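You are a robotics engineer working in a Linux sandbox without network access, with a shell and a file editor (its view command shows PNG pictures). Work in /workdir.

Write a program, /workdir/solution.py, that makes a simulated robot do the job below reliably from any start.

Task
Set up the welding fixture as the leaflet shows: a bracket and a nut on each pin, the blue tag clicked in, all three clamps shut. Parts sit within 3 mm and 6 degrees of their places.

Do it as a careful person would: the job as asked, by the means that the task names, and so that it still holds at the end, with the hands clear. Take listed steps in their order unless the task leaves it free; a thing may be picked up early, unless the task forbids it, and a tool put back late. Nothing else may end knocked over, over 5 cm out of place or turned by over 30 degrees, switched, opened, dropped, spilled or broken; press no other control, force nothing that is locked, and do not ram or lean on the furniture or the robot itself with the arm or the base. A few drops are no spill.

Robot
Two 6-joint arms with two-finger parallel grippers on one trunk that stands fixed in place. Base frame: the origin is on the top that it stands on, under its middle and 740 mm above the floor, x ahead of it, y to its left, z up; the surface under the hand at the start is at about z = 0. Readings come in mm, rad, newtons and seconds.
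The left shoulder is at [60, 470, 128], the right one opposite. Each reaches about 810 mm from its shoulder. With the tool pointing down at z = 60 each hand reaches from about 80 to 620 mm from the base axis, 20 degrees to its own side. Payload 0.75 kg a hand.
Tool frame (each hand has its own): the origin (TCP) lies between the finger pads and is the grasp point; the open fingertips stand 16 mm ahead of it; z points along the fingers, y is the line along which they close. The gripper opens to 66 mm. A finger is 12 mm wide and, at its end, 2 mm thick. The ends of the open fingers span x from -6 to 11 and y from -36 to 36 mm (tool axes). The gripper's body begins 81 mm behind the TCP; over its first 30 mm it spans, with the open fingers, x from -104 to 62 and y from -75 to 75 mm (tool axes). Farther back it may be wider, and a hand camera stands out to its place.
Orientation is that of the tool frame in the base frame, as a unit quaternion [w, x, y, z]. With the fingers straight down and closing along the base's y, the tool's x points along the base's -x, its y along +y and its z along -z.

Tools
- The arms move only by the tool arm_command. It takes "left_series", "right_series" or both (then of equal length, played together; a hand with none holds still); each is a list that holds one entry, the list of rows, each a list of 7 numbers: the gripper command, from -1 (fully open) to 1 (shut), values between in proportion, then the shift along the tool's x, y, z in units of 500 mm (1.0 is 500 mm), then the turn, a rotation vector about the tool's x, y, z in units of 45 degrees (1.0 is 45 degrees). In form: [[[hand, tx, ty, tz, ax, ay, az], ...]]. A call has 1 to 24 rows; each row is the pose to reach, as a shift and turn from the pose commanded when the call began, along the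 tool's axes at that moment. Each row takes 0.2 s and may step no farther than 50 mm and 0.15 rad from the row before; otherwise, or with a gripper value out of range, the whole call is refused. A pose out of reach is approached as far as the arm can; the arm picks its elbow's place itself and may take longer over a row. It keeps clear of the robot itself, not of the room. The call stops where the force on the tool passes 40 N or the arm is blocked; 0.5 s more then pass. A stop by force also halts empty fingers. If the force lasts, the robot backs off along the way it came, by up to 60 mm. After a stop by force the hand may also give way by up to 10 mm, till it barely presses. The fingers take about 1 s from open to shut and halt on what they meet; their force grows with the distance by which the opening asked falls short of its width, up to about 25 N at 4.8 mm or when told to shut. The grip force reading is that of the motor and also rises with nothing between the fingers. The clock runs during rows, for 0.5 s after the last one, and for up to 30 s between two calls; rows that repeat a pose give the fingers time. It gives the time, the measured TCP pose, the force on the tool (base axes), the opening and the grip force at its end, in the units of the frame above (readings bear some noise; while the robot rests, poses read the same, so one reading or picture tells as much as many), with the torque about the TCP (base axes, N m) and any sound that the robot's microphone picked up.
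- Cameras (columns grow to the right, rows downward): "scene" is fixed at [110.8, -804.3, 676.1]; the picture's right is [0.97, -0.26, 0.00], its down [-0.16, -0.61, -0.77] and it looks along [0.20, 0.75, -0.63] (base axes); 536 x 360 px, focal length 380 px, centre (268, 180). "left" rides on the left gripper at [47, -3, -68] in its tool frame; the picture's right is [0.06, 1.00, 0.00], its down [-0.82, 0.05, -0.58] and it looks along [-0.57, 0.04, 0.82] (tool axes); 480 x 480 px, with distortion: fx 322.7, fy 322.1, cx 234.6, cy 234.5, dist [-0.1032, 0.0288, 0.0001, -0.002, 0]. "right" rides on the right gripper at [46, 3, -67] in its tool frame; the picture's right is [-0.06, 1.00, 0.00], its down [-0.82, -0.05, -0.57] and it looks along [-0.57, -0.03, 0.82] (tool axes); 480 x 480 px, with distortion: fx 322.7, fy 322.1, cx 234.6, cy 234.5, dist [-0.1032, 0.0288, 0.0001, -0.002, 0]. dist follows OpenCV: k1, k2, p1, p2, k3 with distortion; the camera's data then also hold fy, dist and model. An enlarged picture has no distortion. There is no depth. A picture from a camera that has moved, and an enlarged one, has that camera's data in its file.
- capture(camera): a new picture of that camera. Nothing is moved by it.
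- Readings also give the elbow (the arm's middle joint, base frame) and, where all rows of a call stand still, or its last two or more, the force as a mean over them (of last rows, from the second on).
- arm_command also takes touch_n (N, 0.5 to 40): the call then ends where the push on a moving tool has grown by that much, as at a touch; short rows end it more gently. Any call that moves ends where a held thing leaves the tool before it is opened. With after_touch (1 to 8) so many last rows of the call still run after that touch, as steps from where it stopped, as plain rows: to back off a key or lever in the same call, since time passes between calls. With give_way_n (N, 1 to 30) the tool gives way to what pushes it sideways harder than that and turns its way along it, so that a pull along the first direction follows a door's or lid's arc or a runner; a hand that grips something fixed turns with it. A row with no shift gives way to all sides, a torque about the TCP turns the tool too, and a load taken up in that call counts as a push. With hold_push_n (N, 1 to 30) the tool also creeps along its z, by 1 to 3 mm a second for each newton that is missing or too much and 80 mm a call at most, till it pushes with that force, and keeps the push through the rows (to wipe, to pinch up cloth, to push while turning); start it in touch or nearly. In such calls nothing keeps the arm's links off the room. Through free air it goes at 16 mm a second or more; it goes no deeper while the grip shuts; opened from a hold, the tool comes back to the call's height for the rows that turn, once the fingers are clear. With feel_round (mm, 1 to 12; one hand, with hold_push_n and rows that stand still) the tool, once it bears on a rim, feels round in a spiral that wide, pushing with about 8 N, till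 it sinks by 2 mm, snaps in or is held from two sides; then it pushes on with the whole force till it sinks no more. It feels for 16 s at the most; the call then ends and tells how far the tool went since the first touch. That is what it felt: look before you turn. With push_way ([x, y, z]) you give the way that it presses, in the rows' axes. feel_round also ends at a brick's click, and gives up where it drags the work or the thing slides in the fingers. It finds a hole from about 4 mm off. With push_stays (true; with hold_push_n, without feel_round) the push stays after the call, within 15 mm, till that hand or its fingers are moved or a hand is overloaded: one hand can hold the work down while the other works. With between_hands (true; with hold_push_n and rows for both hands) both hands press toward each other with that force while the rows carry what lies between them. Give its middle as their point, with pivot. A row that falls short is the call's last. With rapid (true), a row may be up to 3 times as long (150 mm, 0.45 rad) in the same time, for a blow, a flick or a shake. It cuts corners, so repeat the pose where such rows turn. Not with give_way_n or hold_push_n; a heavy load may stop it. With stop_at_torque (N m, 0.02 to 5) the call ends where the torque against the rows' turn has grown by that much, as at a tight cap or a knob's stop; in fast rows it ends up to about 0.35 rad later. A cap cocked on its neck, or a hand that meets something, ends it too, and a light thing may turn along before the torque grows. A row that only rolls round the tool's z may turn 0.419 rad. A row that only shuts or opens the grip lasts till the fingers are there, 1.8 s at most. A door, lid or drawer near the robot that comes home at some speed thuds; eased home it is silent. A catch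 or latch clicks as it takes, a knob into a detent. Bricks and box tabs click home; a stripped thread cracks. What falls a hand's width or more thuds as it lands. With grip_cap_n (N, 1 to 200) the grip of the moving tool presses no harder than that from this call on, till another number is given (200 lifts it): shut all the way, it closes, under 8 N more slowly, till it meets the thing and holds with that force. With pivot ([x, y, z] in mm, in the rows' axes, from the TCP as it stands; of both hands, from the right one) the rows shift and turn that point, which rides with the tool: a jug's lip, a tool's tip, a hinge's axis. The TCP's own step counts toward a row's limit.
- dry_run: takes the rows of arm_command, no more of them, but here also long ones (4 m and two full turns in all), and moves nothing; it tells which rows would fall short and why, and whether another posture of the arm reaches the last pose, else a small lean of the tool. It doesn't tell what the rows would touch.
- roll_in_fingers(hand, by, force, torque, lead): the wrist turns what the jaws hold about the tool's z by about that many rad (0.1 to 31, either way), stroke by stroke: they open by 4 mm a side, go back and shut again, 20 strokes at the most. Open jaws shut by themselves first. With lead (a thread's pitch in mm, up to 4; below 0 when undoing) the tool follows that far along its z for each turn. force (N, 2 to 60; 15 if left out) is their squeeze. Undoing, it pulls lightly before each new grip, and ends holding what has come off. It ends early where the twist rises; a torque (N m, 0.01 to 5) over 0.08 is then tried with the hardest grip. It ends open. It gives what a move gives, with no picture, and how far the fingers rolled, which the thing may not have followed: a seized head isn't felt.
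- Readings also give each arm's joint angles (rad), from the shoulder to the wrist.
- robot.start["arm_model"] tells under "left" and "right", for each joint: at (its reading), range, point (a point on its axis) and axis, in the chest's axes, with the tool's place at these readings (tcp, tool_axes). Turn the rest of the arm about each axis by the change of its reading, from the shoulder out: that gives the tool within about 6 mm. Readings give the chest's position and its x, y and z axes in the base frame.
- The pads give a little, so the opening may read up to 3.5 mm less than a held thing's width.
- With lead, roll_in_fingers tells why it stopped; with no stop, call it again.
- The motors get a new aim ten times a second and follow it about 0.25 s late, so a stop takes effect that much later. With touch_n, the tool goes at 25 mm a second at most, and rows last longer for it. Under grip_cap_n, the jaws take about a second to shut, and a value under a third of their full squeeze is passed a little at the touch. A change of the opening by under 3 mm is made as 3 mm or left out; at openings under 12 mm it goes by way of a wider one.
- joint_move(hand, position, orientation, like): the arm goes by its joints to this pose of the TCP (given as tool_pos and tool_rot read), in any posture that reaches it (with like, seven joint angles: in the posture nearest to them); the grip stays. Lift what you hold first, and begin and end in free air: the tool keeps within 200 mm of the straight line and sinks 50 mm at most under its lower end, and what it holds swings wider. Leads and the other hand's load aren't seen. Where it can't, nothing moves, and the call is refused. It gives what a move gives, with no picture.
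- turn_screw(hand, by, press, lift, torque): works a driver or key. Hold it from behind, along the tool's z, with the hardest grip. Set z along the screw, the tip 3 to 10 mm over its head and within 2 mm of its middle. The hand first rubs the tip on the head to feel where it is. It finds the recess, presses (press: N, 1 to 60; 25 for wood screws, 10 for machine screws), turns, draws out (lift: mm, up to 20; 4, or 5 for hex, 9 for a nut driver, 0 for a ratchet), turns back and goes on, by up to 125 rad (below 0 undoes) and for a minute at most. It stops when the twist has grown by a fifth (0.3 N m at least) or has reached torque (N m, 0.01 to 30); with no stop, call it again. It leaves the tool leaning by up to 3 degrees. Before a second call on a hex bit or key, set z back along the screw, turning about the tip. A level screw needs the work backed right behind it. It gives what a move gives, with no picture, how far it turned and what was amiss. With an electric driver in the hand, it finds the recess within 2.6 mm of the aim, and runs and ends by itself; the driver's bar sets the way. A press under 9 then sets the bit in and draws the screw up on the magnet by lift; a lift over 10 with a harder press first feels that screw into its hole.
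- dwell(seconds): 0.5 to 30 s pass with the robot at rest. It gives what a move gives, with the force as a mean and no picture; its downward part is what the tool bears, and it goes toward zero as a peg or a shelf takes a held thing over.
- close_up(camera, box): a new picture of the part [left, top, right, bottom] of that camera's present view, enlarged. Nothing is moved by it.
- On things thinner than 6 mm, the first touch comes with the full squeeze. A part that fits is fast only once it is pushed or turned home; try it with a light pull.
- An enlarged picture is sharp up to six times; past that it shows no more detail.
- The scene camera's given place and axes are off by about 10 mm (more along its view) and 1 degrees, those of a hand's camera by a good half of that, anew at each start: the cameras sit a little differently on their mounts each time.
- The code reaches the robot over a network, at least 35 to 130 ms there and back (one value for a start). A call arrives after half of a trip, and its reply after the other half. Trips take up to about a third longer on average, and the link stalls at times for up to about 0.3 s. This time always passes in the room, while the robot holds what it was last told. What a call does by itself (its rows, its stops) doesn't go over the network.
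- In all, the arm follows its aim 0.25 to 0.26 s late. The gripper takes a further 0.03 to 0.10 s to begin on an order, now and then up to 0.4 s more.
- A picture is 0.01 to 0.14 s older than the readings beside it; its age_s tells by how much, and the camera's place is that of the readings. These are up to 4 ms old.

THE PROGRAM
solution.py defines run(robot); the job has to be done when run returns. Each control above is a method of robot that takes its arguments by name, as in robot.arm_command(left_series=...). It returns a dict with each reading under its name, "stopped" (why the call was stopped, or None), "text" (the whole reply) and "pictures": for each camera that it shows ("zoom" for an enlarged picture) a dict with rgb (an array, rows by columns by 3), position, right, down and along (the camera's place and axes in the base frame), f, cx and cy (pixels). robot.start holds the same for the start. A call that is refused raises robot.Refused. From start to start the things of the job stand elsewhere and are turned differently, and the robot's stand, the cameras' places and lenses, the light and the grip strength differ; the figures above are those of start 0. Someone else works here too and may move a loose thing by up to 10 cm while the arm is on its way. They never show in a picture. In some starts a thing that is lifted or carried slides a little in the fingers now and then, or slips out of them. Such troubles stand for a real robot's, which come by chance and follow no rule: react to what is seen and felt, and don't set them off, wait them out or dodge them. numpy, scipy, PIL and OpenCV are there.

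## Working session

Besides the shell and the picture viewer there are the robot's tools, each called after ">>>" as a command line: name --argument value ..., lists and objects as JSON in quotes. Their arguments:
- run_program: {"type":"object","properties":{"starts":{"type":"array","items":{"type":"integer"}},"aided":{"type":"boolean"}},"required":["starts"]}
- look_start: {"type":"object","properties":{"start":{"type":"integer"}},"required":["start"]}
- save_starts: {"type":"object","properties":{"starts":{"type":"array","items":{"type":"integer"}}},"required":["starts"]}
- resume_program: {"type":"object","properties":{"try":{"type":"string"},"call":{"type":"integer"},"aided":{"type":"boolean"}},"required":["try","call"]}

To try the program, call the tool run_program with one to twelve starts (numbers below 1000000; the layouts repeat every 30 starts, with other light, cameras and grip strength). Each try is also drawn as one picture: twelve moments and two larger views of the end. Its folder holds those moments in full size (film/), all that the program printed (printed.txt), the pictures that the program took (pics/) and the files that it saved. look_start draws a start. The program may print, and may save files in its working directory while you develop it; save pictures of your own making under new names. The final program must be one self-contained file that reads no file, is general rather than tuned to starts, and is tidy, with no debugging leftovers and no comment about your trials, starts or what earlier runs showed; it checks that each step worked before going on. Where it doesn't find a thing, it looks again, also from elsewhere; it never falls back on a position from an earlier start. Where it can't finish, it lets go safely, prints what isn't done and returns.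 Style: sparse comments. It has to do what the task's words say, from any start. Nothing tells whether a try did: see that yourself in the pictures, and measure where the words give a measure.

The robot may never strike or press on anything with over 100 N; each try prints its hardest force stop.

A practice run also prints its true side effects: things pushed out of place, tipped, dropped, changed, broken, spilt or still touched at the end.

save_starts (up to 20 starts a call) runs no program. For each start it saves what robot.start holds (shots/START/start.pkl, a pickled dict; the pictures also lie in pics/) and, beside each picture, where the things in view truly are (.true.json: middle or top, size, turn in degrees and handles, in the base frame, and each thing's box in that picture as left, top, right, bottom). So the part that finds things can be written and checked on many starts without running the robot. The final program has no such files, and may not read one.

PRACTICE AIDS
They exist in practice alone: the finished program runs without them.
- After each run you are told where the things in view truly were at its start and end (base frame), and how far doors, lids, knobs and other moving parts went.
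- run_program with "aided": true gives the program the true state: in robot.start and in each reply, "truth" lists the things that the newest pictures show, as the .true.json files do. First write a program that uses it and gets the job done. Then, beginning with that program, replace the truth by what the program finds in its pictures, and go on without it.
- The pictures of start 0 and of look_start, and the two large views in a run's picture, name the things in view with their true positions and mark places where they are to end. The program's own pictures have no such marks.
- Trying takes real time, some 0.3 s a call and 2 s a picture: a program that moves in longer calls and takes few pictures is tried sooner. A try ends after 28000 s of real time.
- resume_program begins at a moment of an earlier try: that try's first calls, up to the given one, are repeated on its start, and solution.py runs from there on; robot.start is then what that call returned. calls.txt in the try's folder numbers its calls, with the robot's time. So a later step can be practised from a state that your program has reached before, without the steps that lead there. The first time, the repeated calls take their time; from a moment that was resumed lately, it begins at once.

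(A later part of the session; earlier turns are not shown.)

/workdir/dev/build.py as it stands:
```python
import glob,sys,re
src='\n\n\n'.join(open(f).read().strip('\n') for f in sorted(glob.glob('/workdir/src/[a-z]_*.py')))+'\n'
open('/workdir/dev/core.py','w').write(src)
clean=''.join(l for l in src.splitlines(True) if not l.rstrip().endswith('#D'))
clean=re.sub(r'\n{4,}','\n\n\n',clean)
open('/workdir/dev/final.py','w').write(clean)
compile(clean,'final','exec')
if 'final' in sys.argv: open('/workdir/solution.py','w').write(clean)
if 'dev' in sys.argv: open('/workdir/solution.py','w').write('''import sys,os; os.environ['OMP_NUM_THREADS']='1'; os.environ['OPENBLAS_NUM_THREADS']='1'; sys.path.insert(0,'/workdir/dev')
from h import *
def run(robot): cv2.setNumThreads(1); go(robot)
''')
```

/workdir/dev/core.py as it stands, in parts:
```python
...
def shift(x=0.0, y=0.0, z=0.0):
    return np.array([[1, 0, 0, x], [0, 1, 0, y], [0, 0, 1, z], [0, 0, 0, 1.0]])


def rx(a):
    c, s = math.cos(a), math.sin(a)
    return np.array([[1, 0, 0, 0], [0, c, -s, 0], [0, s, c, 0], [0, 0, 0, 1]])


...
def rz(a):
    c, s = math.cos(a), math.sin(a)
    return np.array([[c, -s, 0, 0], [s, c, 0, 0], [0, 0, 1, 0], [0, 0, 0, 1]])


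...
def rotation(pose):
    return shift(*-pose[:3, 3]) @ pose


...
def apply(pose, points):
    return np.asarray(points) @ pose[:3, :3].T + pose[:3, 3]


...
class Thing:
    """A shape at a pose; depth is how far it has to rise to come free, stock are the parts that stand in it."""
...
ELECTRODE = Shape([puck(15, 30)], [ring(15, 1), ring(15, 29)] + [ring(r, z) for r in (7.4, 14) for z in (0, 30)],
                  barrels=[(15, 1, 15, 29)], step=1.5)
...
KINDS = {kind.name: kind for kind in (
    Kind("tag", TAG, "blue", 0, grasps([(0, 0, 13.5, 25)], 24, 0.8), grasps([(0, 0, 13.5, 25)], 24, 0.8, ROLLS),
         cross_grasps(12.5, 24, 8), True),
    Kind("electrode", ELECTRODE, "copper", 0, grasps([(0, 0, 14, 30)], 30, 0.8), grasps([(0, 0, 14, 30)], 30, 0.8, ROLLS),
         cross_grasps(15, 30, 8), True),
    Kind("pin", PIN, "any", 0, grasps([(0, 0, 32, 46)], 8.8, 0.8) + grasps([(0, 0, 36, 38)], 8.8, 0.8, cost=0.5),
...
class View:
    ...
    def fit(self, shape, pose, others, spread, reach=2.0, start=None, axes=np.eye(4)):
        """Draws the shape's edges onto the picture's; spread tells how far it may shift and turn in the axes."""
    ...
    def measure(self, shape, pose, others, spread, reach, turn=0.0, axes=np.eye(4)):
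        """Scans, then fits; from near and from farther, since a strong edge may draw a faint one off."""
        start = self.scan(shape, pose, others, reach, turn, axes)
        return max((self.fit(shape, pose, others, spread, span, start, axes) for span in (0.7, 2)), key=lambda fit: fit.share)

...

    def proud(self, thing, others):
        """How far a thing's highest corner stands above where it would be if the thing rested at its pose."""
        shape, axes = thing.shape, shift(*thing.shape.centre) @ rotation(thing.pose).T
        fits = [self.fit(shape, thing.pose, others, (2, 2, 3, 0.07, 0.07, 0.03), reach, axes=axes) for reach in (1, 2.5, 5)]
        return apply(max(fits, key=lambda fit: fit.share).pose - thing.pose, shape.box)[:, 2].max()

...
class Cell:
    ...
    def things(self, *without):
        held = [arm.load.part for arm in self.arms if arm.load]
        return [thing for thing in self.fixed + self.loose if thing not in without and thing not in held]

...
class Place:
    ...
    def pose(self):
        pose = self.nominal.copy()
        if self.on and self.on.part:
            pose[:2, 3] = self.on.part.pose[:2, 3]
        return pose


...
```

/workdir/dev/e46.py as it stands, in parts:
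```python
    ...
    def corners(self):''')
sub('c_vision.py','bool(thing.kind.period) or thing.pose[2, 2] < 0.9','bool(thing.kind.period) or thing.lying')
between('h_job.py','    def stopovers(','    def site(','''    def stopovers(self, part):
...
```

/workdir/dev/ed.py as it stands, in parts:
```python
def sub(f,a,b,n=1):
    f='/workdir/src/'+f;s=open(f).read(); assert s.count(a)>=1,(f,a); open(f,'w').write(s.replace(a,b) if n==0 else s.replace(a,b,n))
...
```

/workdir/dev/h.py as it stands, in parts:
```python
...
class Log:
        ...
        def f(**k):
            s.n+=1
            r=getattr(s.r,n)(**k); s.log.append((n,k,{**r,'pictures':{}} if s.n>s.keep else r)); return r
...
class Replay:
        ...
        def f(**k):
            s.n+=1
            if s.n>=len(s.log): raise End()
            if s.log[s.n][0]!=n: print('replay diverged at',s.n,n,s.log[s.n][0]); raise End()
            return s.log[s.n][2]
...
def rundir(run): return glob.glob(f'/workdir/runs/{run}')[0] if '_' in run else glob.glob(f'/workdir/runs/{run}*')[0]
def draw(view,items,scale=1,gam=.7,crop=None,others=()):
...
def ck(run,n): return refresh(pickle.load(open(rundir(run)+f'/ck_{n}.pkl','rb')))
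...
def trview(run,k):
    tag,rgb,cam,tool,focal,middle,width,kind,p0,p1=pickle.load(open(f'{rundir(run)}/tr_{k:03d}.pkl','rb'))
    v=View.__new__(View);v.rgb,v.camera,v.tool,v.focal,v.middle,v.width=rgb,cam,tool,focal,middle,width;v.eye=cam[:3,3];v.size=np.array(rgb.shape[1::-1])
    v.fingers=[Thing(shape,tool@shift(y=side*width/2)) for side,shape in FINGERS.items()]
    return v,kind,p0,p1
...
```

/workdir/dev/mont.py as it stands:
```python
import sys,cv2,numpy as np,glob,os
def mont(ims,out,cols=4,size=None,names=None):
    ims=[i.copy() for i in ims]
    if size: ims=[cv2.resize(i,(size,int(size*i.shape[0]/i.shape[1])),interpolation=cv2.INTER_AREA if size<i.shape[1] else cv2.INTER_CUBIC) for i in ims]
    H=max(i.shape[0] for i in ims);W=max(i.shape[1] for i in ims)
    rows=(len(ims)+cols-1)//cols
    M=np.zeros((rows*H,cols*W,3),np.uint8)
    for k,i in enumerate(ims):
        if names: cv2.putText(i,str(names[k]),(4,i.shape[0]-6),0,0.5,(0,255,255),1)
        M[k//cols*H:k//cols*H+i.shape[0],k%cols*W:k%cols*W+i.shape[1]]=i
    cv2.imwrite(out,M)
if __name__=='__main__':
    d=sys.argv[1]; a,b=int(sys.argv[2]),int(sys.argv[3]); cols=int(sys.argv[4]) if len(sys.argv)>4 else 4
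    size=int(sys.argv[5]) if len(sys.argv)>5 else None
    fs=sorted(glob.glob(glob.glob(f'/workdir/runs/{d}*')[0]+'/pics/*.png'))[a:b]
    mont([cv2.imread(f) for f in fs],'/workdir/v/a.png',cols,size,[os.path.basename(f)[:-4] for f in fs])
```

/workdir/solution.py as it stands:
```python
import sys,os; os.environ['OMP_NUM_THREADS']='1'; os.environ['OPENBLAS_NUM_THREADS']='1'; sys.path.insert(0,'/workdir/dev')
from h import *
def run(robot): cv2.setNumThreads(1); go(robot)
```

View /workdir/v/a.png

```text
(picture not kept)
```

```bash
cd /workdir/src; cat b_shapes.py
```

```text
# ---------------------------------------------------------------- shapes

ROOMY = 20.0


def box(x0, x1, y0, y1, z0, z1):
    return list(itertools.product((x0, x1), (y0, y1), (z0, z1)))


def ring(radius, z, x=0.0, y=0.0, sides=48):
    a = np.linspace(0, 2 * math.pi, sides + 1)
    return np.c_[x + radius * np.cos(a), y + radius * np.sin(a), np.full(sides + 1, z)]


def drum(radius, z0, z1, top_radius=None, sides=16):
    return np.r_[ring(radius, z0, sides=sides), ring(top_radius or radius, z1, sides=sides)]


def puck(radius, height):
    return np.r_[drum(radius, 1, height - 1), drum(radius - 1, 0, height)]


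def frame(x0, x1, y0, y1, z):
    return [(x0, y0, z), (x1, y0, z), (x1, y1, z), (x0, y1, z), (x0, y0, z)]


def sample_line(line, step):
    line = np.array(line, float)
    along = np.r_[0, np.cumsum(norm(np.diff(line, axis=0)))]
    count = max(1, round(along[-1] / step))
    at = (np.arange(count) + 0.5) * along[-1] / count
    i = np.searchsorted(along, at) - 1
    tangents = (line[i + 1] - line[i]) / (along[i + 1] - along[i])[:, None]
    return line[i] + tangents * (at - along[i])[:, None], tangents


class Shape:
    """Convex pieces, and the edges that a camera sees of them.

    rims are edges of recesses, seen well only from across; barrels (r0, z0, r1, z1) add outlines.
    """

    def __init__(self, pieces, lines=(), rims=(), barrels=(), step=2.0, slack=0.25):
        self.pieces = [np.array(piece, float) for piece in pieces]
        self.hulls = [ConvexHull(piece) for piece in self.pieces]
        planes = [np.unique(hull.equations.round(4) + 0.0, axis=0) for hull in self.hulls]
        self.planes = np.concatenate(planes)
        self.starts = np.cumsum([0] + [len(p) for p in planes[:-1]])
        corners = np.concatenate(self.pieces)
        self.low, self.high = corners.min(0), corners.max(0)
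        self.centre, self.radius = (self.low + self.high) / 2, norm(self.high - self.low) / 2
        self.box = np.array(list(itertools.product(*zip(self.low, self.high))))
        self.barrels, self.step, self.slack = barrels, step, slack
        self.lines = [sample_line(line, step) for line in lines]
        self.rims = [sample_line(rim, step / 2) for rim in rims]

    def cloud(self, step):
        """Points on the surface, closer together along its sharp edges."""
        faces, creases = [], []
        for hull in self.hulls:
            for corners, normal, neighbours in zip(hull.points[hull.simplices], hull.equations[:, :3], hull.neighbors):
                n = math.ceil(2 * norm(corners - np.roll(corners, 1, 0)).max() / step)
                mix = np.array([(i, j, n - i - j) for i in range(n + 1) for j in range(n + 1 - i)])
                sharp = ((mix == 0) & (hull.equations[neighbours, :3] @ normal < 0.8)).any(1)
                faces.append(mix @ corners / n)
                creases.append(faces[-1][sharp])
        corners = np.concatenate([hull.points[hull.vertices] for hull in self.hulls])
        return np.r_[thin_out(corners, step / 4), thin_out(np.concatenate(creases), step / 2), thin_out(np.concatenate(faces), step)]

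    def edges(self, eye):
        parts = list(self.lines)
        for points, tangents in self.rims:
            sight = eye - points
            across = (np.cross([0, 0, 1], tangents) * sight).sum(1) > 0.08 * norm(sight)
            parts.append((points[across], tangents[across]))
        for r0, z0, r1, z1 in self.barrels:
            grazing = (r0 + (r1 - r0) * (eye[2] - z0) / (z1 - z0)) / norm(eye[:2])
            for side in (-1, 1) if abs(grazing) < 0.7 else ():
                turn = rz(math.atan2(eye[1], eye[0]) + side * math.acos(grazing))
                parts.append(sample_line(apply(turn, [(r0, 0, z0), (r1, 0, z1)]), self.step))
        return [np.concatenate(column) for column in zip(*parts)]


def thin_out(points, step):
    return points[np.unique(np.round(points / step), axis=0, return_index=True)[1]]


class Thing:
    """A shape at a pose; depth is how far it has to rise to come free, stock are the parts that stand in it."""

    def __init__(self, shape, pose, kind=None):
        self.shape, self.pose, self.kind = shape, pose, kind
        self.depth, self.stock = 0.0, []

    def move(self, pose):
        for part in self.stock:
            part.pose = pose @ inv(self.pose) @ part.pose
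        self.pose = pose

    @property
    def lying(self):
        return self.pose[2, 2] < 0.9

    @property
    def corners(self):
        return apply(self.pose, np.concatenate(self.shape.pieces))

    def gap(self, points, needed=0.0):
        """Least room that the points have beyond what they need, never overstated and ROOMY at most."""
        shape, local = self.shape, apply(inv(self.pose), points)
        needed = np.broadcast_to(needed, len(local))
        near = np.maximum(shape.low - local, local - shape.high).max(1) < needed + ROOMY
        if not near.any():
            return ROOMY
        over = local[near] @ shape.planes[:, :3].T + shape.planes[:, 3]
        return min(ROOMY, (np.maximum.reduceat(over, shape.starts, axis=1).min(1) - needed[near]).min())

    def hides(self, points, eye, grown=0.0):
        """Whether the line of sight to each point passes through this thing."""
        shape, back = self.shape, inv(self.pose)
        local, eye = apply(back, points), apply(back, eye)
        sight = local - eye
        nearest = np.clip(sight @ (shape.centre - eye) / (sight ** 2).sum(1), 0, 1)
        near = norm(eye + sight * nearest[:, None] - shape.centre) < shape.radius + 2 * abs(grown)
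        out = np.zeros(len(local), bool)
        if near.any():
            a = local[near] @ shape.planes[:, :3].T + shape.planes[:, 3] - grown
            b = shape.planes[:, :3] @ eye + shape.planes[:, 3] - grown
            cross = a / np.where(a == b, 1, a - b)
            enter = np.maximum.reduceat(np.where(a > 0, np.where(b > 0, 2, cross), 0), shape.starts, axis=1)
            leave = np.minimum.reduceat(np.where((a <= 0) & (b > 0), cross, 1), shape.starts, axis=1)
            out[near] = (enter < leave).any(1)
        return out


def gaps(things, points, needed=0.0):
    """The gap of each thing; only points that are low enough, and things near those, are looked at."""
    needed = np.broadcast_to(needed, len(points))
    order = np.argsort(points[:, 2] - needed)
    points, needed = points[order], needed[order]
    low = np.minimum.accumulate(points - needed[:, None]) - ROOMY
    high = np.maximum.accumulate(points + needed[:, None]) + ROOMY
    poses = np.reshape([thing.pose for thing in things], (-1, 4, 4))
    boxes = np.reshape([thing.shape.box for thing in things], (-1, 8, 3))
    boxes = boxes @ poses[:, :3, :3].transpose(0, 2, 1) + poses[:, None, :3, 3]
    counts = np.searchsorted(points[:, 2] - needed - ROOMY, boxes[:, :, 2].max(1))
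    near = (counts > 0) & ((low[counts - 1] < boxes.max(1)) & (high[counts - 1] > boxes.min(1))).all(1)
    return np.array([thing.gap(points[:count], needed[:count]) if close else ROOMY
                     for thing, count, close in zip(things, counts, near)])


def bracket_shape():
    # Along each wall: x, y of its outer face and its height; the hole is the origin.
    walls = (((-94.5, 23, 23), (-89, 25.5, 27), (-84.5, 28.5, 26.5), (-65.5, 29, 27), (-58, 26, 24), (-54.5, 28.5, 18.5),
              (-33, 28.5, 18.5), (-26, 26, 17.5), (-15.5, 32.5, 27.5), (-11, 33, 33), (0.5, 33, 33.5), (15, 33, 21.5),
              (23, 27.5, 22), (33, 24.5, 20.5), (40, 25, 22.5), (45.5, 30.5, 24.5), (61, 29.5, 24.5), (68, 29, 15.5)),
             ((-95, -20, 21.5), (-92, -24.5, 26.5), (-83, -27.5, 26), (-63, -27, 26.5), (-54.5, -26, 22),
              (-48.5, -22.5, 18), (-40.5, -19, 18.5), (-30.5, -20, 18.5), (-22.5, -22.5, 19), (-14, -31.5, 27),
              (1, -33, 27), (19.5, -32.5, 26.5), (25.5, -31, 26), (36.5, -12.5, 7.5), (68, 7, 4)))
    pieces, lines = [], [[(-97.5, -16.5, 2), (-97.5, 19, 2)], [(69, 9, 2), (68, 27.5, 2)]]
    for wall, inward in zip(walls, (-2, 2)):
        lines.append(np.array(wall) + (0, inward / 2, 0))
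        for ends in zip(wall, wall[1:]):
            pieces.append([(x, y + dy, z) for x, y, top in ends for dy in (0, inward) for z in (0, top)])
    for cuts in ((-97, -88, -62, -40), (-40, -28), (-28, -15, 14, 28), (28, 36), (36, 45, 68)):
        pieces.append([(x, np.interp(x, *np.array(wall).T[:2]), z) for x in cuts for wall in walls for z in (0, 2)])
    return Shape(pieces, lines + [ring(4.8, 2)] * 3, slack=0.6)


def block_shape():
    long, wide, high = 39.25, 11.9, 29.3
    ear = ((30.8, high), (30.8, 35.3), (34.3, 41.8), (long, 41.8), (long, 0))
    pieces, lines = [box(-long, long, -wide, wide, 0, high)], [frame(-long, long, -wide, wide, 0)]
    for side in (-1, 1):
        pieces.append([(side * x, y, z) for x, z in ear for y in (-wide, wide)])
        lines += [[(side * x, -wide, z), (side * x, wide, z)] for x, z in ear[:4]]
        lines += [[(0, y, high)] + [(side * x, y, z) for x, z in ear] for y in (-wide, wide)]
    return Shape(pieces, lines, slack=0.35)


def finger_shape(side):
    sections = ((16, -2.3, 8, 2), (0, -7, 12.5, 9), (-45, -25, 26, 25), (-72, -20, 24, 25))
    rings = [box(x0, x1, 0, side * thick, z, z) for z, x0, x1, thick in sections]
    return Shape([a + b for a, b in zip(rings, rings[1:])])


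STATIONS = (-100.0, 0.0, 100.0)
TOP, TAG_PLACE, SLOT_X = 18.0, (-62.0, -50.0), 74.9
PIVOT_X, PIVOT_Z = 132.0, 66.0
HOLDER_TOP, PIN_SEAT, HOLDER_ROW = 20.0, 4.0, (-60, 0, 60)

PLATE = Shape([box(-85, 155, -160, 160, 0, TOP)], [frame(-85, 155, -160, 160, TOP)],
              [ring(12.8, TOP, *TAG_PLACE)] + [ring(15.8, TOP, 0, y) for y in STATIONS]
              + [frame(SLOT_X - 12.6, SLOT_X + 12.6, y - 40.2, y + 40.2, TOP) for y in STATIONS], step=6)
CLAMP_FOOT = Shape([box(-17, 17, -22, 22, TOP, TOP + 3), box(-12, 12, -11, 11, TOP, 74)])
# About the pivot, as it stands when open: arm, pad, bolt and stem, and the handle.
LEVER_ARM = Shape([box(-5, 5, -5, 5, 0, 67), apply(shift(z=58) @ ry(math.pi / 2), drum(7, -24.5, -15.5)),
                   box(-16, 11, -3, 3, 55, 61), box(0, 25, -4, 4, -4, 4)])
HANDLE = Shape([box(25, 77, -9, 9, -6.5, 6.5)])
LEVER = Shape(LEVER_ARM.pieces + HANDLE.pieces, [frame(26, 76, -8.5, 8.5, z) for z in (-6, 6)], slack=0.8)
LEAFLET = Shape([[(x, y, z) for x, z in ((0, 0), (193, 0), (193, 265)) for y in (-210, 210)]],
                [[(0, -210, 2), (191, -210, 265), (191, 210, 265), (0, 210, 2), (0, -210, 2)]], step=8)
MAST = Shape([drum(50, 0, 120), drum(28, 120, 900)])
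MAST_ZONE = Shape([drum(50, 0, 900), box(-400, 0, -50, 50, 0, 900)])
WALLS = Shape([box(-400, 800, 660, 700, 0, 900)]), Shape([box(780, 820, -900, 700, 0, 900)])
CLUTTER = Shape([box(-900, 900, -900, 900, 0, 36)])
ARM_FOOT = Shape([drum(108, 0, 30), drum(72, 30, 160)])
ARM_ZONE = Shape([drum(108, 0, 170), drum(108, 170, 215, 70)])
HOLDER = Shape([box(-34, 34, -85, 85, 0, HOLDER_TOP)],
               [frame(-34, 34, -85, 85, HOLDER_TOP), frame(-34, 34, -85, 85, 0)], step=4)
TAG = Shape([puck(12, 25)], [ring(12, 1.2), ring(12, 23.8)], barrels=[(12, 1.2, 12, 23.8)], step=1.5)
ELECTRODE = Shape([puck(15, 30)], [ring(15, 1), ring(15, 29)] + [ring(r, z) for r in (7.4, 14) for z in (0, 30)],
                  barrels=[(15, 1, 15, 29)], step=1.5)
PIN = Shape([drum(6, 0, 29), drum(4.4, 29, 47), drum(4.4, 47, 53, 2)], [ring(6, 0.7), ring(6, 29), ring(2, 53)],
            [ring(4.4, 47)], [(6, 1, 6, 29), (4.4, 29, 4.4, 47), (4.4, 47, 2, 53)], step=1)
NUT = Shape([drum(9.8, 0, 8, sides=6)], [ring(9.8, 8, sides=6), ring(5.4, 8), ring(9.8, 0, sides=6)], step=1)
BLOCK = block_shape()
BRACKET = bracket_shape()


class Grasp:
    """The tool's pose on a part, the part's width between the fingers, and whether they hold it squarely.

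    With a drop, the part sits that much higher than the pose has it, and falls the last of its way.
    """

    def __init__(self, pose, width, cost=0.0, firm=True, drop=0.0):
        self.pose, self.width, self.cost, self.firm, self.drop = pose, width, cost, firm, drop


def grasps(holds, width, lean, rolls=(0,), yaws=(0,), cost=0.0):
    """Grasps that close along y; a hold is x, y, and the heights of the fingertips and of the part's top there."""
    found = []
    for (x, y, low, top), pitch, roll, yaw in itertools.product(holds, LEANS, rolls, yaws):
        if abs(pitch) <= lean:
            depth = (top - low) / 2
            middle = shift(x, y, low + depth * math.cos(pitch) + 5 * abs(math.sin(pitch)))
            pose = middle @ pointing_down(yaw, pitch, roll) @ shift(-3, 0, depth - 16)
            found.append(Grasp(pose, width + 12 * abs(roll), cost + abs(x - holds[0][0]) / 100 + abs(roll),
                               not roll and width > 5))
    return found


def cross_grasps(z, width, depth):
    """Grasps on a round part that lies on its side, with the fingertips depth beyond its axis."""
    return [Grasp(shift(z=z) @ pointing_down(0, side * math.pi / 2 + pitch) @ shift(-3, 0, depth - 16 - 5 * abs(pitch)), width)
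            for side in (-1, 1) for pitch in LEANS[:9]]


class Kind:
    """A sort of part: its look, the turn after which it repeats (0 if round), and its grasps.

    The awkward grasps serve only to fetch it from a tight place, the ones across to turn it round
    where it has fallen over. A reversible part is the same upside down.
    """

    def __init__(self, name, shape, colour, period, plain=(), awkward=(), across=(), reversible=False):
        self.name, self.shape, self.colour, self.period = name, shape, colour, period
        self.grasps, self.awkward, self.across = plain, awkward, across
        self.width = (shape.high - shape.low)[:2].min()
        self.play = 0.06 if name == "bracket" else 0.01
        self.cloud = shape.cloud(12)
        self.rests = [np.eye(4), shift(z=shape.high[0]) @ ry(math.pi / 2)][:1 + bool(across)]
        self.flips = [np.eye(4), shift(z=shape.high[2]) @ rx(math.pi)][:1 + reversible]


LEANS = (0, 0.15, -0.15, 0.3, -0.3, 0.42, -0.42, 0.5, -0.5, 0.62, -0.62, 0.8, -0.8)
ROLLS = (0, 0.15, -0.15, 0.3, -0.3, 0.45, -0.45)
BLOCK_HOLDS = [(x, 0, 14, 29.5) for x in (0, -6, 6, -12, 12)]
BRACKET_HOLDS = [(-34, 2, 7, 18), (-40, 2, 8, 18), (-50, 2, 8, 18)]
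BRACKET_WALLS = [(-3, 32, 12, 33), (4, -32, 10, 27), (-42, 27.5, 7, 18.5), (-72, -26, 10, 26), (-74, 28, 10, 26)]
KINDS = {kind.name: kind for kind in (
    Kind("tag", TAG, "blue", 0, grasps([(0, 0, 13.5, 25)], 24, 0.8), grasps([(0, 0, 13.5, 25)], 24, 0.8, ROLLS),
         cross_grasps(12.5, 24, 8), True),
    Kind("electrode", ELECTRODE, "copper", 0, grasps([(0, 0, 14, 30)], 30, 0.8), grasps([(0, 0, 14, 30)], 30, 0.8, ROLLS),
         cross_grasps(15, 30, 8), True),
    Kind("pin", PIN, "any", 0, grasps([(0, 0, 32, 46)], 8.8, 0.8) + grasps([(0, 0, 36, 38)], 8.8, 0.8, cost=0.5),
         (), cross_grasps(18, 12, 4.5)),
    Kind("block", BLOCK, "white", math.pi, grasps(BLOCK_HOLDS, 24, 0.8), grasps(BLOCK_HOLDS, 24, 0.5, ROLLS)),
    Kind("bracket", BRACKET, "any", 2 * math.pi, grasps(BRACKET_HOLDS, 57, 0.42, yaws=(0, math.pi)),
         grasps(BRACKET_WALLS, 4, 0.5, yaws=(0, math.pi))),
    Kind("nut", NUT, "any", math.pi / 3, grasps([(0, 0, 1.8, 8)], 17, 0.45)),
    Kind("holder", HOLDER, "any", math.pi),
    Kind("button", TAG, "blue", 0, grasps([(0, 0, 26, 26)], 0, 0.45)),
    Kind("handle", HANDLE, "red", 2 * math.pi))}

FINGERS = {side: finger_shape(side) for side in (-1, 1)}
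FINGER_CLOUDS = {side: finger.cloud(11) for side, finger in FINGERS.items()}
HOUSING = [(x, y, z) for x, z in ((-110, -117), (-68, -133), (-60, -108), (-98, -91)) for y in (-23, 23)]
BACK_PLATE = box(-19, 19, -75, 75, -98, -90) + box(-31, 31, -24, 24, -98, -90)
BODY_CLOUD = Shape([box(-18, 18, -75, 75, -90, -72), BACK_PLATE, box(-38, 14, -23, 23, -130, -83),
                    drum(38, -215, -130), box(-66, -38, -14, 14, -128, -106), HOUSING,
                    box(18, 58, -9, 9, -90, -69)]).cloud(16)
```

```bash
cd /workdir/src; cat d_arm.py g_plan.py
```

```text
# ---------------------------------------------------------------- one arm

WIDEST = 66.0
# The soft joints trail their command: by sag and friction per N m of load, and by friction without load.
SAG = np.array([0, 3.0, 1.9, 0, 0, 0]) / 1000
LOAD_FRICTION = np.array([0, 2.0, 1.1, 0, 0, 0]) / 1000
FRICTION = np.array([2.0, 2.5, 2.5, 2.5, 3.5, 3.0]) / 1000
# Calibration: joint offsets, the camera's seat on its mount, the shoulder's place and tilt.
CALIBRATION_SPREAD = np.array([0.1, 0.02, 0.02, 0.04, 0.04, 0.04, 6, 6, 6, 0.01, 0.01, 0.01, 30, 30, 3, 0.012, 0.012])


class Arm:
    """Joint values are the motors' readings; poses are true ones, through the calibration."""

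    def __init__(self, robot, side):
        self.robot, self.side = robot, side
        self.sign = 1 if side == "left" else -1
        self.joint_signs = np.array([-1, 1, 1, -1, 1, -1]) if side == "left" else np.ones(6)
        self.shoulder = shift(60, 470 * self.sign, 128)
        self.heard = []
        self.note(robot.start)
        self.lens = robot.start["pictures"][side]
        self.given_mount = inv(self.shoulder @ forward(self.q)) @ camera_pose(self.lens)
        self.base_frame, self.sightings = np.eye(4), []
        self.set_calibration(0 * CALIBRATION_SPREAD)
        self.opening, self.aim = WIDEST, self.q
        self.lean, self.bias = np.zeros(6), np.zeros(6)
        self.command = self.shoulder @ forward(self.q)
        self.load, self.berth = None, None
        self.synced = False

    def note(self, reply):
        self.reply, self.width = reply, reply[self.side + "_gripper_width"]
        self.force = np.array(reply.get(self.side + "_mean force", reply[self.side + "_wrist_force"]))
        self.heard += [line for line in reply["text"].splitlines() if line.startswith("heard")]
        q = np.delete(reply[self.side + "_joint angles"], 2) * self.joint_signs
        pose = forward(q)
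        pose[:3, 3] = reply[self.side + "_tool_pos"] - self.shoulder[:3, 3]
        finer = inverse(pose)
        self.q = finer if finer is not None and abs(finer - q).max() < 0.01 else q

    def set_calibration(self, values):
        self.calibration, self.offsets = values, values[:6]
        self.mount = from_vector(values[6:12]) @ self.given_mount
        self.root = shift(*values[12:15]) @ self.base_frame @ self.shoulder @ rx(values[15]) @ ry(values[16])

    def calibrate(self):
        """Fits the calibration to all sightings of the plate; returns how many agree with it."""
        def misses(values):
            self.set_calibration(values)
            return np.array([weight @ to_vector(camera @ inv(self.tool_at(q) @ self.mount))
                             for q, camera, weight in self.sightings])

        values = self.calibration
        for turn in range(8):
            miss = misses(values)
            slopes = np.stack([(misses(values + step) - miss) / 1e-4 for step in np.eye(len(values)) * 1e-4], -1)
            squares = (miss ** 2).sum(1)
            weights = 1 / (1 + squares / max(15, 2 * np.median(squares))) ** 2 if turn > 2 else np.ones(len(miss))
            normal = np.einsum("nij,n,nik->jk", slopes, weights, slopes) + np.diag(CALIBRATION_SPREAD ** -2)
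            values = values - np.linalg.solve(
                normal, np.einsum("nij,n,ni->j", slopes, weights, miss) + values / CALIBRATION_SPREAD ** 2)
        return int(((misses(values) ** 2).sum(1) < 30).sum())

    def sight_plate(self, view, fit):
        scatter = np.linalg.inv(fit.information + 1e-6 * np.eye(6)) * 0.3 + np.diag([0.25] * 3 + [0.001] * 3) ** 2
        self.sightings.append((view.q, inv(fit.pose) @ view.camera, np.linalg.cholesky(np.linalg.inv(scatter)).T))

    def tool_at(self, q):
        return self.root @ forward(q + self.offsets)

    @property
    def tool(self):
        return self.tool_at(self.q)

    def solve(self, pose, slack=0.0):
        q = inverse(inv(self.root) @ pose)
        if q is None:
            return None
        q -= self.offsets
        return q if ((q > LOWEST - slack) & (q < HIGHEST + slack / 3)).all() else None

    def settle(self):
        for _ in range(4):
            before = self.tool
            self.note(self.robot.dwell(seconds=0.5))
            if norm((self.tool - before)[:3, 3]) < 0.6:
                break

    def look(self, points=None, margin=0.0):
        """A picture, enlarged to the points and a margin round them if they are given."""
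        self.settle()
        if points is not None:
            local = apply(inv(self.tool @ self.mount), points)
            depth, lens = np.maximum(local[:, 2:], 20), self.lens
            flat = np.clip(np.r_[(local[:, :2] - margin) / depth, (local[:, :2] + margin) / depth], -0.9, 0.9)
            flat *= 1 + lens["dist"][0] * (flat ** 2).sum(1, keepdims=True)
            size = len(lens["rgb"])
            pixels = np.clip(flat * lens["f"] + (lens["cx"], lens["cy"]), 0, size)
            side = max(size // 5, int(np.ptp(pixels, axis=0).max()))
            if side < 0.8 * size:
                left, top = np.clip((pixels.min(0) + pixels.max(0) - side) / 2, 0, size - side).astype(int).tolist()
                reply = self.robot.close_up(camera=self.side, box=[left, top, left + side, top + side])
                return View(reply["pictures"]["zoom"], self)
        return View(self.robot.capture(camera=self.side)["pictures"][self.side], self)

    def sync(self):
        """Makes the commanded pose known again after a stop; the hand must be in free air."""
        if not self.synced:
            x, y, z, w = Rotation.from_matrix(self.command[:3, :3]).as_quat()
            self.note(self.robot.joint_move(hand=self.side, position=self.command[:3, 3].tolist(),
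                                            orientation=[w, x, y, z], like=self.reply[self.side + "_joint angles"]))
            self.synced = True

    def commands(self, path):
        for q in path:
            self.lean = np.clip(self.lean + (q - self.aim) / 0.002, -1, 1)
            self.aim = q
            load = weight_torques(q)
            yield self.shoulder @ forward(q + self.bias - SAG * load + self.lean * (FRICTION + LOAD_FRICTION * abs(load)))

    def series(self, poses):
        moves = [to_vector(inv(self.command) @ pose) / np.repeat([500, math.pi / 4], 3) for pose in poses]
        return {self.side + "_series": [[[1 - 2 * self.opening / WIDEST, *move.tolist()] for move in moves]]}

    def allows(self, path):
        """Whether the robot's own guard lets the hand go this way close to the arm's foot, with some to spare."""
        poses = [forward(q) for q in [*np.linspace(self.aim, path[0], 5)[1:-1], *path]]
        poses = [self.shoulder @ shift(*-4 * pose[:2, 3] / norm(pose[:2, 3]), -3) @ pose for pose in poses]
        short = re.search(r"fall short: row ([\d, ]+)", self.robot.dry_run(**self.series(poses))["text"])
        return not short or int(short[1].split(",")[-1]) <= 3

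    def send(self, poses, **options):
        """Plays commanded poses as rows; returns why the arm stopped, if it did."""
        steps, last = [], self.command
        for pose in poses:
            move = to_vector(inv(last) @ pose)
            count = max(1, math.ceil(max(norm(move[:3]) / 48, norm(move[3:]) / 0.145)))
            steps += [last @ from_vector(move * (i + 1) / count) for i in range(count)]
            last = pose
        while steps:
            chunk, steps = steps[:24], steps[24:]
            self.note(self.robot.arm_command(**self.series(chunk), **options))
            self.command = chunk[-1]
            stop = self.reply["stopped"] or ("hand out of reach" in self.reply["text"] and "a pose is out of reach")
            if stop:
                self.command, self.aim, self.synced = self.shoulder @ forward(self.q), self.q, False
                return stop
        return None

    def follow(self, path, hold=2, **options):
        return self.send(list(self.commands(list(path) + [path[-1]] * hold)), **options)

    def line(self, goals, step):
        """Joint values along straight lines from the present aim through the goals."""
        path = []
        for start, goal in zip([self.tool_at(self.aim), *goals], goals):
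            move = to_vector(inv(start) @ goal)
            count = max(1, math.ceil(max(norm(move[:3]) / step, norm(move[3:]) / 0.06)))
            path += [self.solve(start @ from_vector(move * (i + 1) / count), slack=0.12) for i in range(count)]
        if any(q is None for q in path):
            raise Failed("a pose is out of reach")
        return path

    def slide(self, *goals, step=8.0, hold=2, **options):
        stop = self.follow(self.line(goals, step), hold, **options)
        if stop:
            raise Failed(stop)

    def learn(self, gain=1.0):
        """Takes what the arm falls short of its aim into the next commands."""
        self.bias = np.clip(self.bias + gain * (self.aim - self.q), -0.03, 0.03)

    def land(self, near, goal, tolerance):
        """Comes to the goal from a pose near it, again while it ends too far off; tells whether it got there."""
        for attempt in range(5):
            if attempt:
                self.learn(0.5)
            self.slide(near, *[near] * bool(attempt), goal, step=4, hold=3)
            miss, back = (self.tool - goal)[:3, 3], (near - goal)[:3, 3]
            print("  land", miss, self.force)  #D
            if norm(miss) < tolerance * min(1 + attempt / 2.5, 2.2):
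                return True
            if miss @ back / norm(back) > 6:
                break
        return False

    def grip(self, opening):
        self.opening = float(np.clip(opening, 0, WIDEST))
        self.send([self.command] * 2)

    def body(self, q, opening):
        """Points on the hand and the forearm, and the room that each needs."""
        frames = links(q + self.offsets)
        hand = np.concatenate([BODY_CLOUD] + [cloud + (0, side * opening / 2, 0) for side, cloud in FINGER_CLOUDS.items()])
        forearm = apply(self.root @ frames[1], np.outer(np.linspace(0, FOREARM, 11), (1, 0, 0)))
        return (np.r_[apply(self.tool_at(q), hand), forearm],
                np.r_[np.clip((8 - hand[:, 2]) / 20, 0, 4), np.full(len(forearm), 40)])

    def gaps(self, q, opening, things):
        """Spare room between the arm and the table, its own upper arm, the guarded zone round its foot and each thing."""
        points, needed = self.body(q, opening)
        elbow = apply(self.root @ links(q + self.offsets)[0], ELBOW) - self.root[:3, 3]
        hand = points[:-11] - self.root[:3, 3]
        own = norm(hand - np.clip(hand @ elbow / UPPER_ARM ** 2, 0, 1)[:, None] * elbow).min() - 55
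        return np.r_[(points[:, 2] - needed).min(), own, gaps([Thing(ARM_ZONE, shift(*self.root[:2, 3]))] + things, points, needed)]



# ---------------------------------------------------------------- choosing arm and grasp

UP = np.array([0, 0, 1.0])
FAN = [point for radius in (0.25, 0.6, 1.2) for point in ring(radius, 1, sides=8)[:-1]]
SIDESTEPS = [point for radius in (20, 36, 54) for point in ring(radius, 3 + radius / 8, sides=12)[:-1]]
RELAY_COST = 1.2


class Berth:
    """A part's pose, the grasp on it, and the way out from there: by the step lead, then on along way, length in all."""

    def __init__(self, arm, pose, grasp, spare, lead, way):
        self.arm, self.pose, self.grasp, self.opening = arm, pose, grasp, min(grasp.width + spare, WIDEST)
        self.bend, self.lead, self.way = norm(lead), lead / norm(lead), way / norm(way)
        self.length, self.cost = 0.0, 0.0

    def tool(self, out=0.0, aside=(0, 0)):
        offset = self.lead * min(out, self.bend) + self.way * max(0, out - self.bend) + (*aside, 0)
        return shift(*offset) @ self.pose @ self.grasp.pose

    @property
    def reached(self):
        """Where the held part is, counted from its pose."""
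        return (self.arm.tool @ inv(self.grasp.pose) - self.pose)[:3, 3]

    def centre_on(self, guide):
        if guide:
            self.pose = shift(*(guide.pose - self.pose)[:2, 3]) @ self.pose

    def leave(self):
        out = self.reached @ self.lead
        ahead = [self.tool(self.bend, (self.reached - out * self.lead)[:2])] if out < self.bend - 1 else []
        self.arm.slide(*ahead, self.tool(self.length), hold=1)
        self.arm.berth = None


class Site:
    """Where a part of some kind is taken or left, or the bare hand works, and the ways to reach in there.

    The fingers open by spare beyond the part; a thorough site tries more turns and more ways out.
    """

    def __init__(self, things, pose, depth, spare, kind=None, thorough=False):
        self.kind, self.pose, self.depth, self.spare, self.thorough = kind, pose, depth, spare, thorough
        self.things = [thing for thing in things
                       if norm(apply(thing.pose, thing.shape.centre) - pose[:3, 3]) < thing.shape.radius + 520]
        self.rises = [depth + 7] if depth else [3, 28]
        self.grace = np.maximum(3, 3 - gaps(self.things, apply(pose, kind.cloud))) if kind else None
        step = (kind.period or math.pi / (36 if thorough else 12)) if kind else 2 * math.pi
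        flips = kind.flips if kind and pose[2, 2] < 0.9 else [np.eye(4)]
        self.spins = [pose @ flip @ rz(angle) for flip in flips for angle in np.arange(0, 6.28, step)]
        self.reached, self.checked = {}, {}

    def reachable(self, arm, grasp):
        """Cost and pose of each turn of the part that the arm reaches with the grasp."""
        if (arm, grasp) not in self.reached:
            found, lying = [], self.kind and self.pose[2, 2] < 0.9
            for pose in self.spins:
                tool = pose @ grasp.pose
                q = None if lying and abs(tool[2, 1]) > 0.1 else arm.solve(tool)
                if q is not None:
                    lean = math.acos(min(1, -tool[2, 2]))
                    found.append((2 * lean ** 2 + reach_cost(q) + 0.03 * abs(q[3]) + 0.01 * abs(q[5]) + grasp.cost, pose))
            self.reached[arm, grasp] = sorted(found, key=lambda entry: entry[0])
        return self.reached[arm, grasp]

    def berth(self, arm, grasp):
        if (arm, grasp) not in self.checked:
            best = None
            for cost, pose in self.reachable(arm, grasp):
                back = -(pose @ grasp.pose)[:3, 2]
                leads = np.outer(self.rises, UP)
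                ways = [(leads[0], UP), *itertools.product(leads, (back, back + (-0.5, 0, 0), back * (3, 3, 1)))]
                if self.thorough:
                    ways += [(leads[0], way) for way in FAN] + [(lead, back) for lead in SIDESTEPS]
                for extra, (lead, way) in enumerate(ways):
                    least = cost + 0.03 * min(extra, 7)
                    if best and least >= best.cost:
                        break
                    berth = Berth(arm, pose, grasp, self.spare, lead, way)
                    berth.cost = least + self.clear(berth)
                    if berth.cost < (best.cost if best else math.inf):
                        best = berth
                    if not extra and berth.length < self.rises[0]:
                        break
            self.checked[arm, grasp] = best
        return self.checked[arm, grasp]

    def clear(self, berth, least=0.5):
        """Follows the way out until the hand is well clear, which sets its length; returns what its tightness costs."""
        arm, bend, path, tightest, guarded = berth.arm, berth.bend, [], ROOMY, ROOMY
        own = [Thing(self.kind.shape, berth.pose)] if self.kind else []
        for out in [*np.linspace(0, bend, 2 + int(bend / 12)), *np.arange(bend + 11, bend + 135, 11)]:
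            q = arm.solve(berth.tool(out))
            if q is None:
                break
            table, upper_arm, zone, *rooms = arm.gaps(q, berth.opening, self.things + own)
            if own:
                rooms[-1] = 3 * rooms[-1] + 2
            if own and out > self.rises[0]:
                rooms.extend(gaps(self.things, apply(berth.tool(out) @ inv(berth.grasp.pose), self.kind.cloud)) + self.grace)
            room = min(3 * table, upper_arm, zone + 8, *rooms)
            if room < least:
                break
            path.append(q)
            berth.length, tightest, guarded = out, min(tightest, room), min(guarded, zone)
            if out >= max(45, bend + 15) and min(room, zone) > 13:
                if guarded > 16 or arm.allows(path[::-1]):
                    return (1 + 2 * self.thorough) * 0.6 * max(0, 1 - tightest / 6) ** 2 + max(0, 16 - guarded) / 40 + reach_cost(q) / 2
                berth.length = 0
                break
        return math.inf


def best_transfer(arms, choice, sites, limit=math.inf):
    """The cheapest berths, one at each site, with one arm and one grasp of the choice, and their cost."""
    options = [(sum(site.reachable(arm, grasp)[0][0] for site in sites), arm, grasp)
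               for arm, grasp in itertools.product(arms, choice) if all(site.reachable(arm, grasp) for site in sites)]
    best = None
    for least, arm, grasp in sorted(options, key=lambda option: option[0]):
        if least < limit and all(site.berth(arm, grasp) for site in sites):
            berths = [site.berth(arm, grasp) for site in sites]
            if sum(berth.cost for berth in berths) < limit:
                limit, best = sum(berth.cost for berth in berths), berths
    return limit, best
```

```bash
cd /workdir/dev; python3 - <<'E'
from ed import *
sub('c_vision','''    def proud(self, thing, others):''','''    def leaning(self, thing, others):
        """The best fit of a part that is at its pose or has come to rest askew there."""
        shape, axes = thing.shape, shift(*thing.shape.centre) @ rotation(thing.pose).T
        centre, angle = apply(thing.pose, shape.centre), min(0.3, 8 / shape.radius)
        tilts = [np.eye(4)] + [shift(z=4) @ rz(turn) @ rx(angle) @ rz(-turn) for turn in np.arange(8) * math.pi / 4]
        return max((self.measure(shape, shift(*centre) @ tilt @ shift(*-centre) @ thing.pose, others,
                                 (3, 3, 2, 0.1, 0.1, 0.03), 7, axes=axes) for tilt in tilts), key=lambda fit: fit.share)

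    def proud(self, thing, others):''')
E
cat ed.py; python3 build.py; python3 - <<'E'
from h import *
j=ck('048_start63',260) if os.path.exists(rundir('048_start63')+'/ck_260.pkl') else None
print(sorted(int(p.split('_')[-1][:-4]) for p in glob.glob(rundir('048_start63')+'/ck_*'))[:20])
ims=[]
for k in (39,40,41,44):
    v,kind,p0,p1=trview('048_start63',k)
    t=Thing(ELECTRODE,j.places[1].pose,KINDS['electrode'])
    t0=time.time();f=v.leaning(t,[x for x in j.things() if x.kind is not t.kind])
    print(k,f.share,f.count,apply(f.pose,ELECTRODE.centre),f.pose[:3,2],time.time()-t0)
    ims.append(draw(v,[(ELECTRODE,f.pose,(0,255,255))]))
mont(ims,'/workdir/v/a.png',4,330)
E
```

```text
def sub(f,a,b,n=1):
    f='/workdir/src/'+f;s=open(f).read(); assert s.count(a)>=1,(f,a); open(f,'w').write(s.replace(a,b) if n==0 else s.replace(a,b,n))
def between(f,a,b,new):
    f='/workdir/src/'+f;s=open(f).read();i=s.index(a);k=s.index(b,i+1) if b else len(s);open(f,'w').write(s[:i]+new+s[k:])
[0, 110, 149, 152, 170, 177, 185, 191, 225, 241, 261, 374, 490, 621, 747, 873, 1000]Traceback (most recent call last):
  File "<stdin>", line 2, in <module>
  File "/workdir/dev/ed.py", line 2, in sub
    f='/workdir/src/'+f;s=open(f).read(); assert s.count(a)>=1,(f,a); open(f,'w').write(s.replace(a,b) if n==0 else s.replace(a,b,n))
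                          ~~~~^^^
FileNotFoundError: [Errno 2] No such file or directory: '/workdir/src/c_vision'
Traceback (most recent call last):
  File "<stdin>", line 7, in <module>
AttributeError: 'NoneType' object has no attribute 'places'
```

```bash
cd /workdir/dev; python3 - <<'E'
from ed import *
sub('c_vision.py','''    def proud(self, thing, others):''','''    def leaning(self, thing, others):
        """The best fit of a part that is at its pose or has come to rest askew there."""
        shape, axes = thing.shape, shift(*thing.shape.centre) @ rotation(thing.pose).T
        centre, angle = apply(thing.pose, shape.centre), min(0.3, 8 / shape.radius)
        tilts = [np.eye(4)] + [shift(z=4) @ rz(turn) @ rx(angle) @ rz(-turn) for turn in np.arange(8) * math.pi / 4]
        return max((self.measure(shape, shift(*centre) @ tilt @ shift(*-centre) @ thing.pose, others,
                                 (3, 3, 2, 0.1, 0.1, 0.03), 7, axes=axes) for tilt in tilts), key=lambda fit: fit.share)

    def proud(self, thing, others):''')
E
python3 build.py; cat > t1.py <<'E'
from h import *
j=ck('048_start63',261)
ims=[]
for k in (39,40,41,44):
    v,kind,p0,p1=trview('048_start63',k)
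    t=Thing(ELECTRODE,j.places[1].pose,KINDS['electrode'])
    t0=time.time();f=v.leaning(t,[x for x in j.things() if x.kind is not t.kind])
    print(k,f.share,f.count,apply(f.pose,ELECTRODE.centre),f.pose[:3,2],time.time()-t0)
    ims.append(draw(v,[(ELECTRODE,f.pose,(0,255,255))]))
mont(ims,'/workdir/v/a.png',4,330)
E
python3 t1.py
```

```text
39 1.0 153 [  -1.77 -101.6    27.28] [-0.12 -0.27  0.95] 0.7392396926879883
40 0.7393617021276596 188 [  -0.98 -102.45   27.19] [-0.15 -0.24  0.96] 0.7082614898681641
41 0.776595744680851 188 [  -1.07 -102.78   26.35] [-0.16 -0.26  0.95] 0.5298640727996826
44 0.9336734693877551 196 [  -0.53 -102.39   26.93] [-0.15 -0.25  0.96] 0.5561585426330566
```

View /workdir/v/a.png

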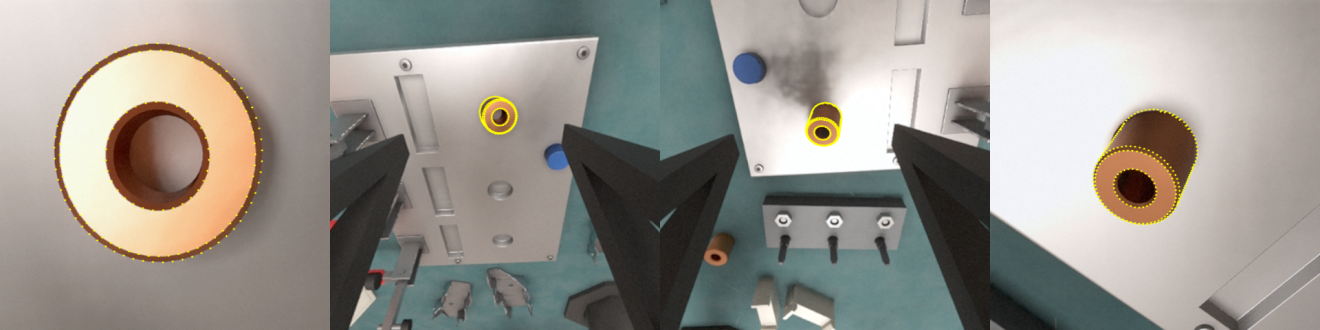

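```bash
cd /workdir/runs; for f in 03[0-9]_*/trace.txt 04[0-9]_*/trace.txt; do grep -q DROPPED $f && continue; grep -v ckpt $f | grep -B1 -E "left the tool|not seen in the fingers" | grep -v '^--' | cut -c1-70 | paste - - | sed "s|^|${f%/*} |" ; done | cut -c1-170; echo; awk '$1>=300 && $1<=470' 048_start83/trace.txt | grep -v -E "ckpt|land|down|press" | cut -c1-110
```

```text
039_start1 309   grip electrode [0.0 0.1 0.1 0.1 0.4 -0.0] 29.2	310 trouble: stopped in row 11 (right hand): the held thing left the t
040_start1 465   grip bracket [0.2 -0.4 -0.4 -0.2 0.2 -0.1] 56.2	467 trouble: stopped in row 5 (left hand): the held thing left the too
040_start4 419   grip bracket [0.6 -0.4 0.6 0.1 -0.1 0.1] 56.3	421 trouble: stopped in row 6 (right hand): the held thing left the to
041_start15 433   grip block [0.7 0.2 0.4 0.2 0.2 0.4] 23.4	435 trouble: stopped in row 7 (right hand): the held thing left the to
041_start8 289   grip electrode [-0.8 -0.8 0.2 0.0 0.2 -0.1] 28.8	290 trouble: stopped in row 8 (right hand): the held thing left the to
046_start4 196   grip electrode [0.1 0.9 -0.2 -0.2 0.1 0.1] 28.6	197 trouble: stopped in row 7 (right hand): the held thing left the to
046_start5 227   grip electrode [-0.0 0.4 -0.6 -0.0 -0.3 0.3] 29.2	230 trouble: stopped in row 12 (left hand): the held thing left the to
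048_start47 248   grip electrode [0.3 0.1 -0.1 -0.0 -0.0 -0.4] 28.6	249 trouble: stopped in row 6 (right hand): the held thing left the to
048_start58 533   grip block [0.1 0.0 -0.3 0.0 0.0 -0.1] 22.9	536 trouble: stopped in row 1 (left hand): the held thing left the too
048_start61 578   grip bracket [-0.0 -0.7 0.3 -0.0 0.2 0.2] 56.3	579 trouble: stopped in row 6 (right hand): the held thing left the to
048_start87 159   grip tag [-0.1 0.9 -0.8 -0.0 0.1 -0.0] 25.7	160 trouble: stopped in row 6 (left hand): the held thing left the too

323 move electrode right True 1.04 24
327 #23 take electrode r [0.3 -0.5 -0.1 -0.0 0.0 -0.0] 212 0.95 0.13 x2.7
327 #24 other electrode r [0.3 -0.5 -0.0 -0.0 0.1 -30.0] 212 0.94 0.15 x2.7
327 trouble: the electrode lies another way
388 move electrode right True 1.04 24
391 #25 take electrode r [-0.2 0.4 -0.1 -0.0 0.0 0.0] 213 0.95 0.15 x2.7
391 #26 other electrode r [-0.2 0.4 -0.1 -0.0 0.0 -30.0] 213 0.95 0.16 x2.7
391 trouble: the electrode lies another way
451 move electrode right True 1.04 24
454 #27 take electrode r [0.1 0.2 -0.0 -0.0 0.0 0.0] 214 0.93 0.92 x2.7
457 #28 take electrode r [0.1 -0.2 0.1 0.0 -0.0 0.0] 153 1.00 0.37 x2.6
459   grip electrode [-0.6 0.2 0.3 0.2 0.1 -0.2] 29.3
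463 #29 load electrode r [0.2 0.5 0.1 -0.0 -0.0 0.1] 153 0.94 0.98 x2.3
463 #30 under  r [0.0 0.0 0.0 0.0 0.0 0.0] 0 0.00 None x2.3
466 #31 load electrode r [-0.2 0.0 -0.3 -0.0 -0.1 0.0] 153 0.97 0.99 x2.3
466 #32 under  r [0.0 0.0 0.0 0.0 0.0 0.0] 0 0.00 None x2.3
466   over [-0.1 -0.3 16.7]
```

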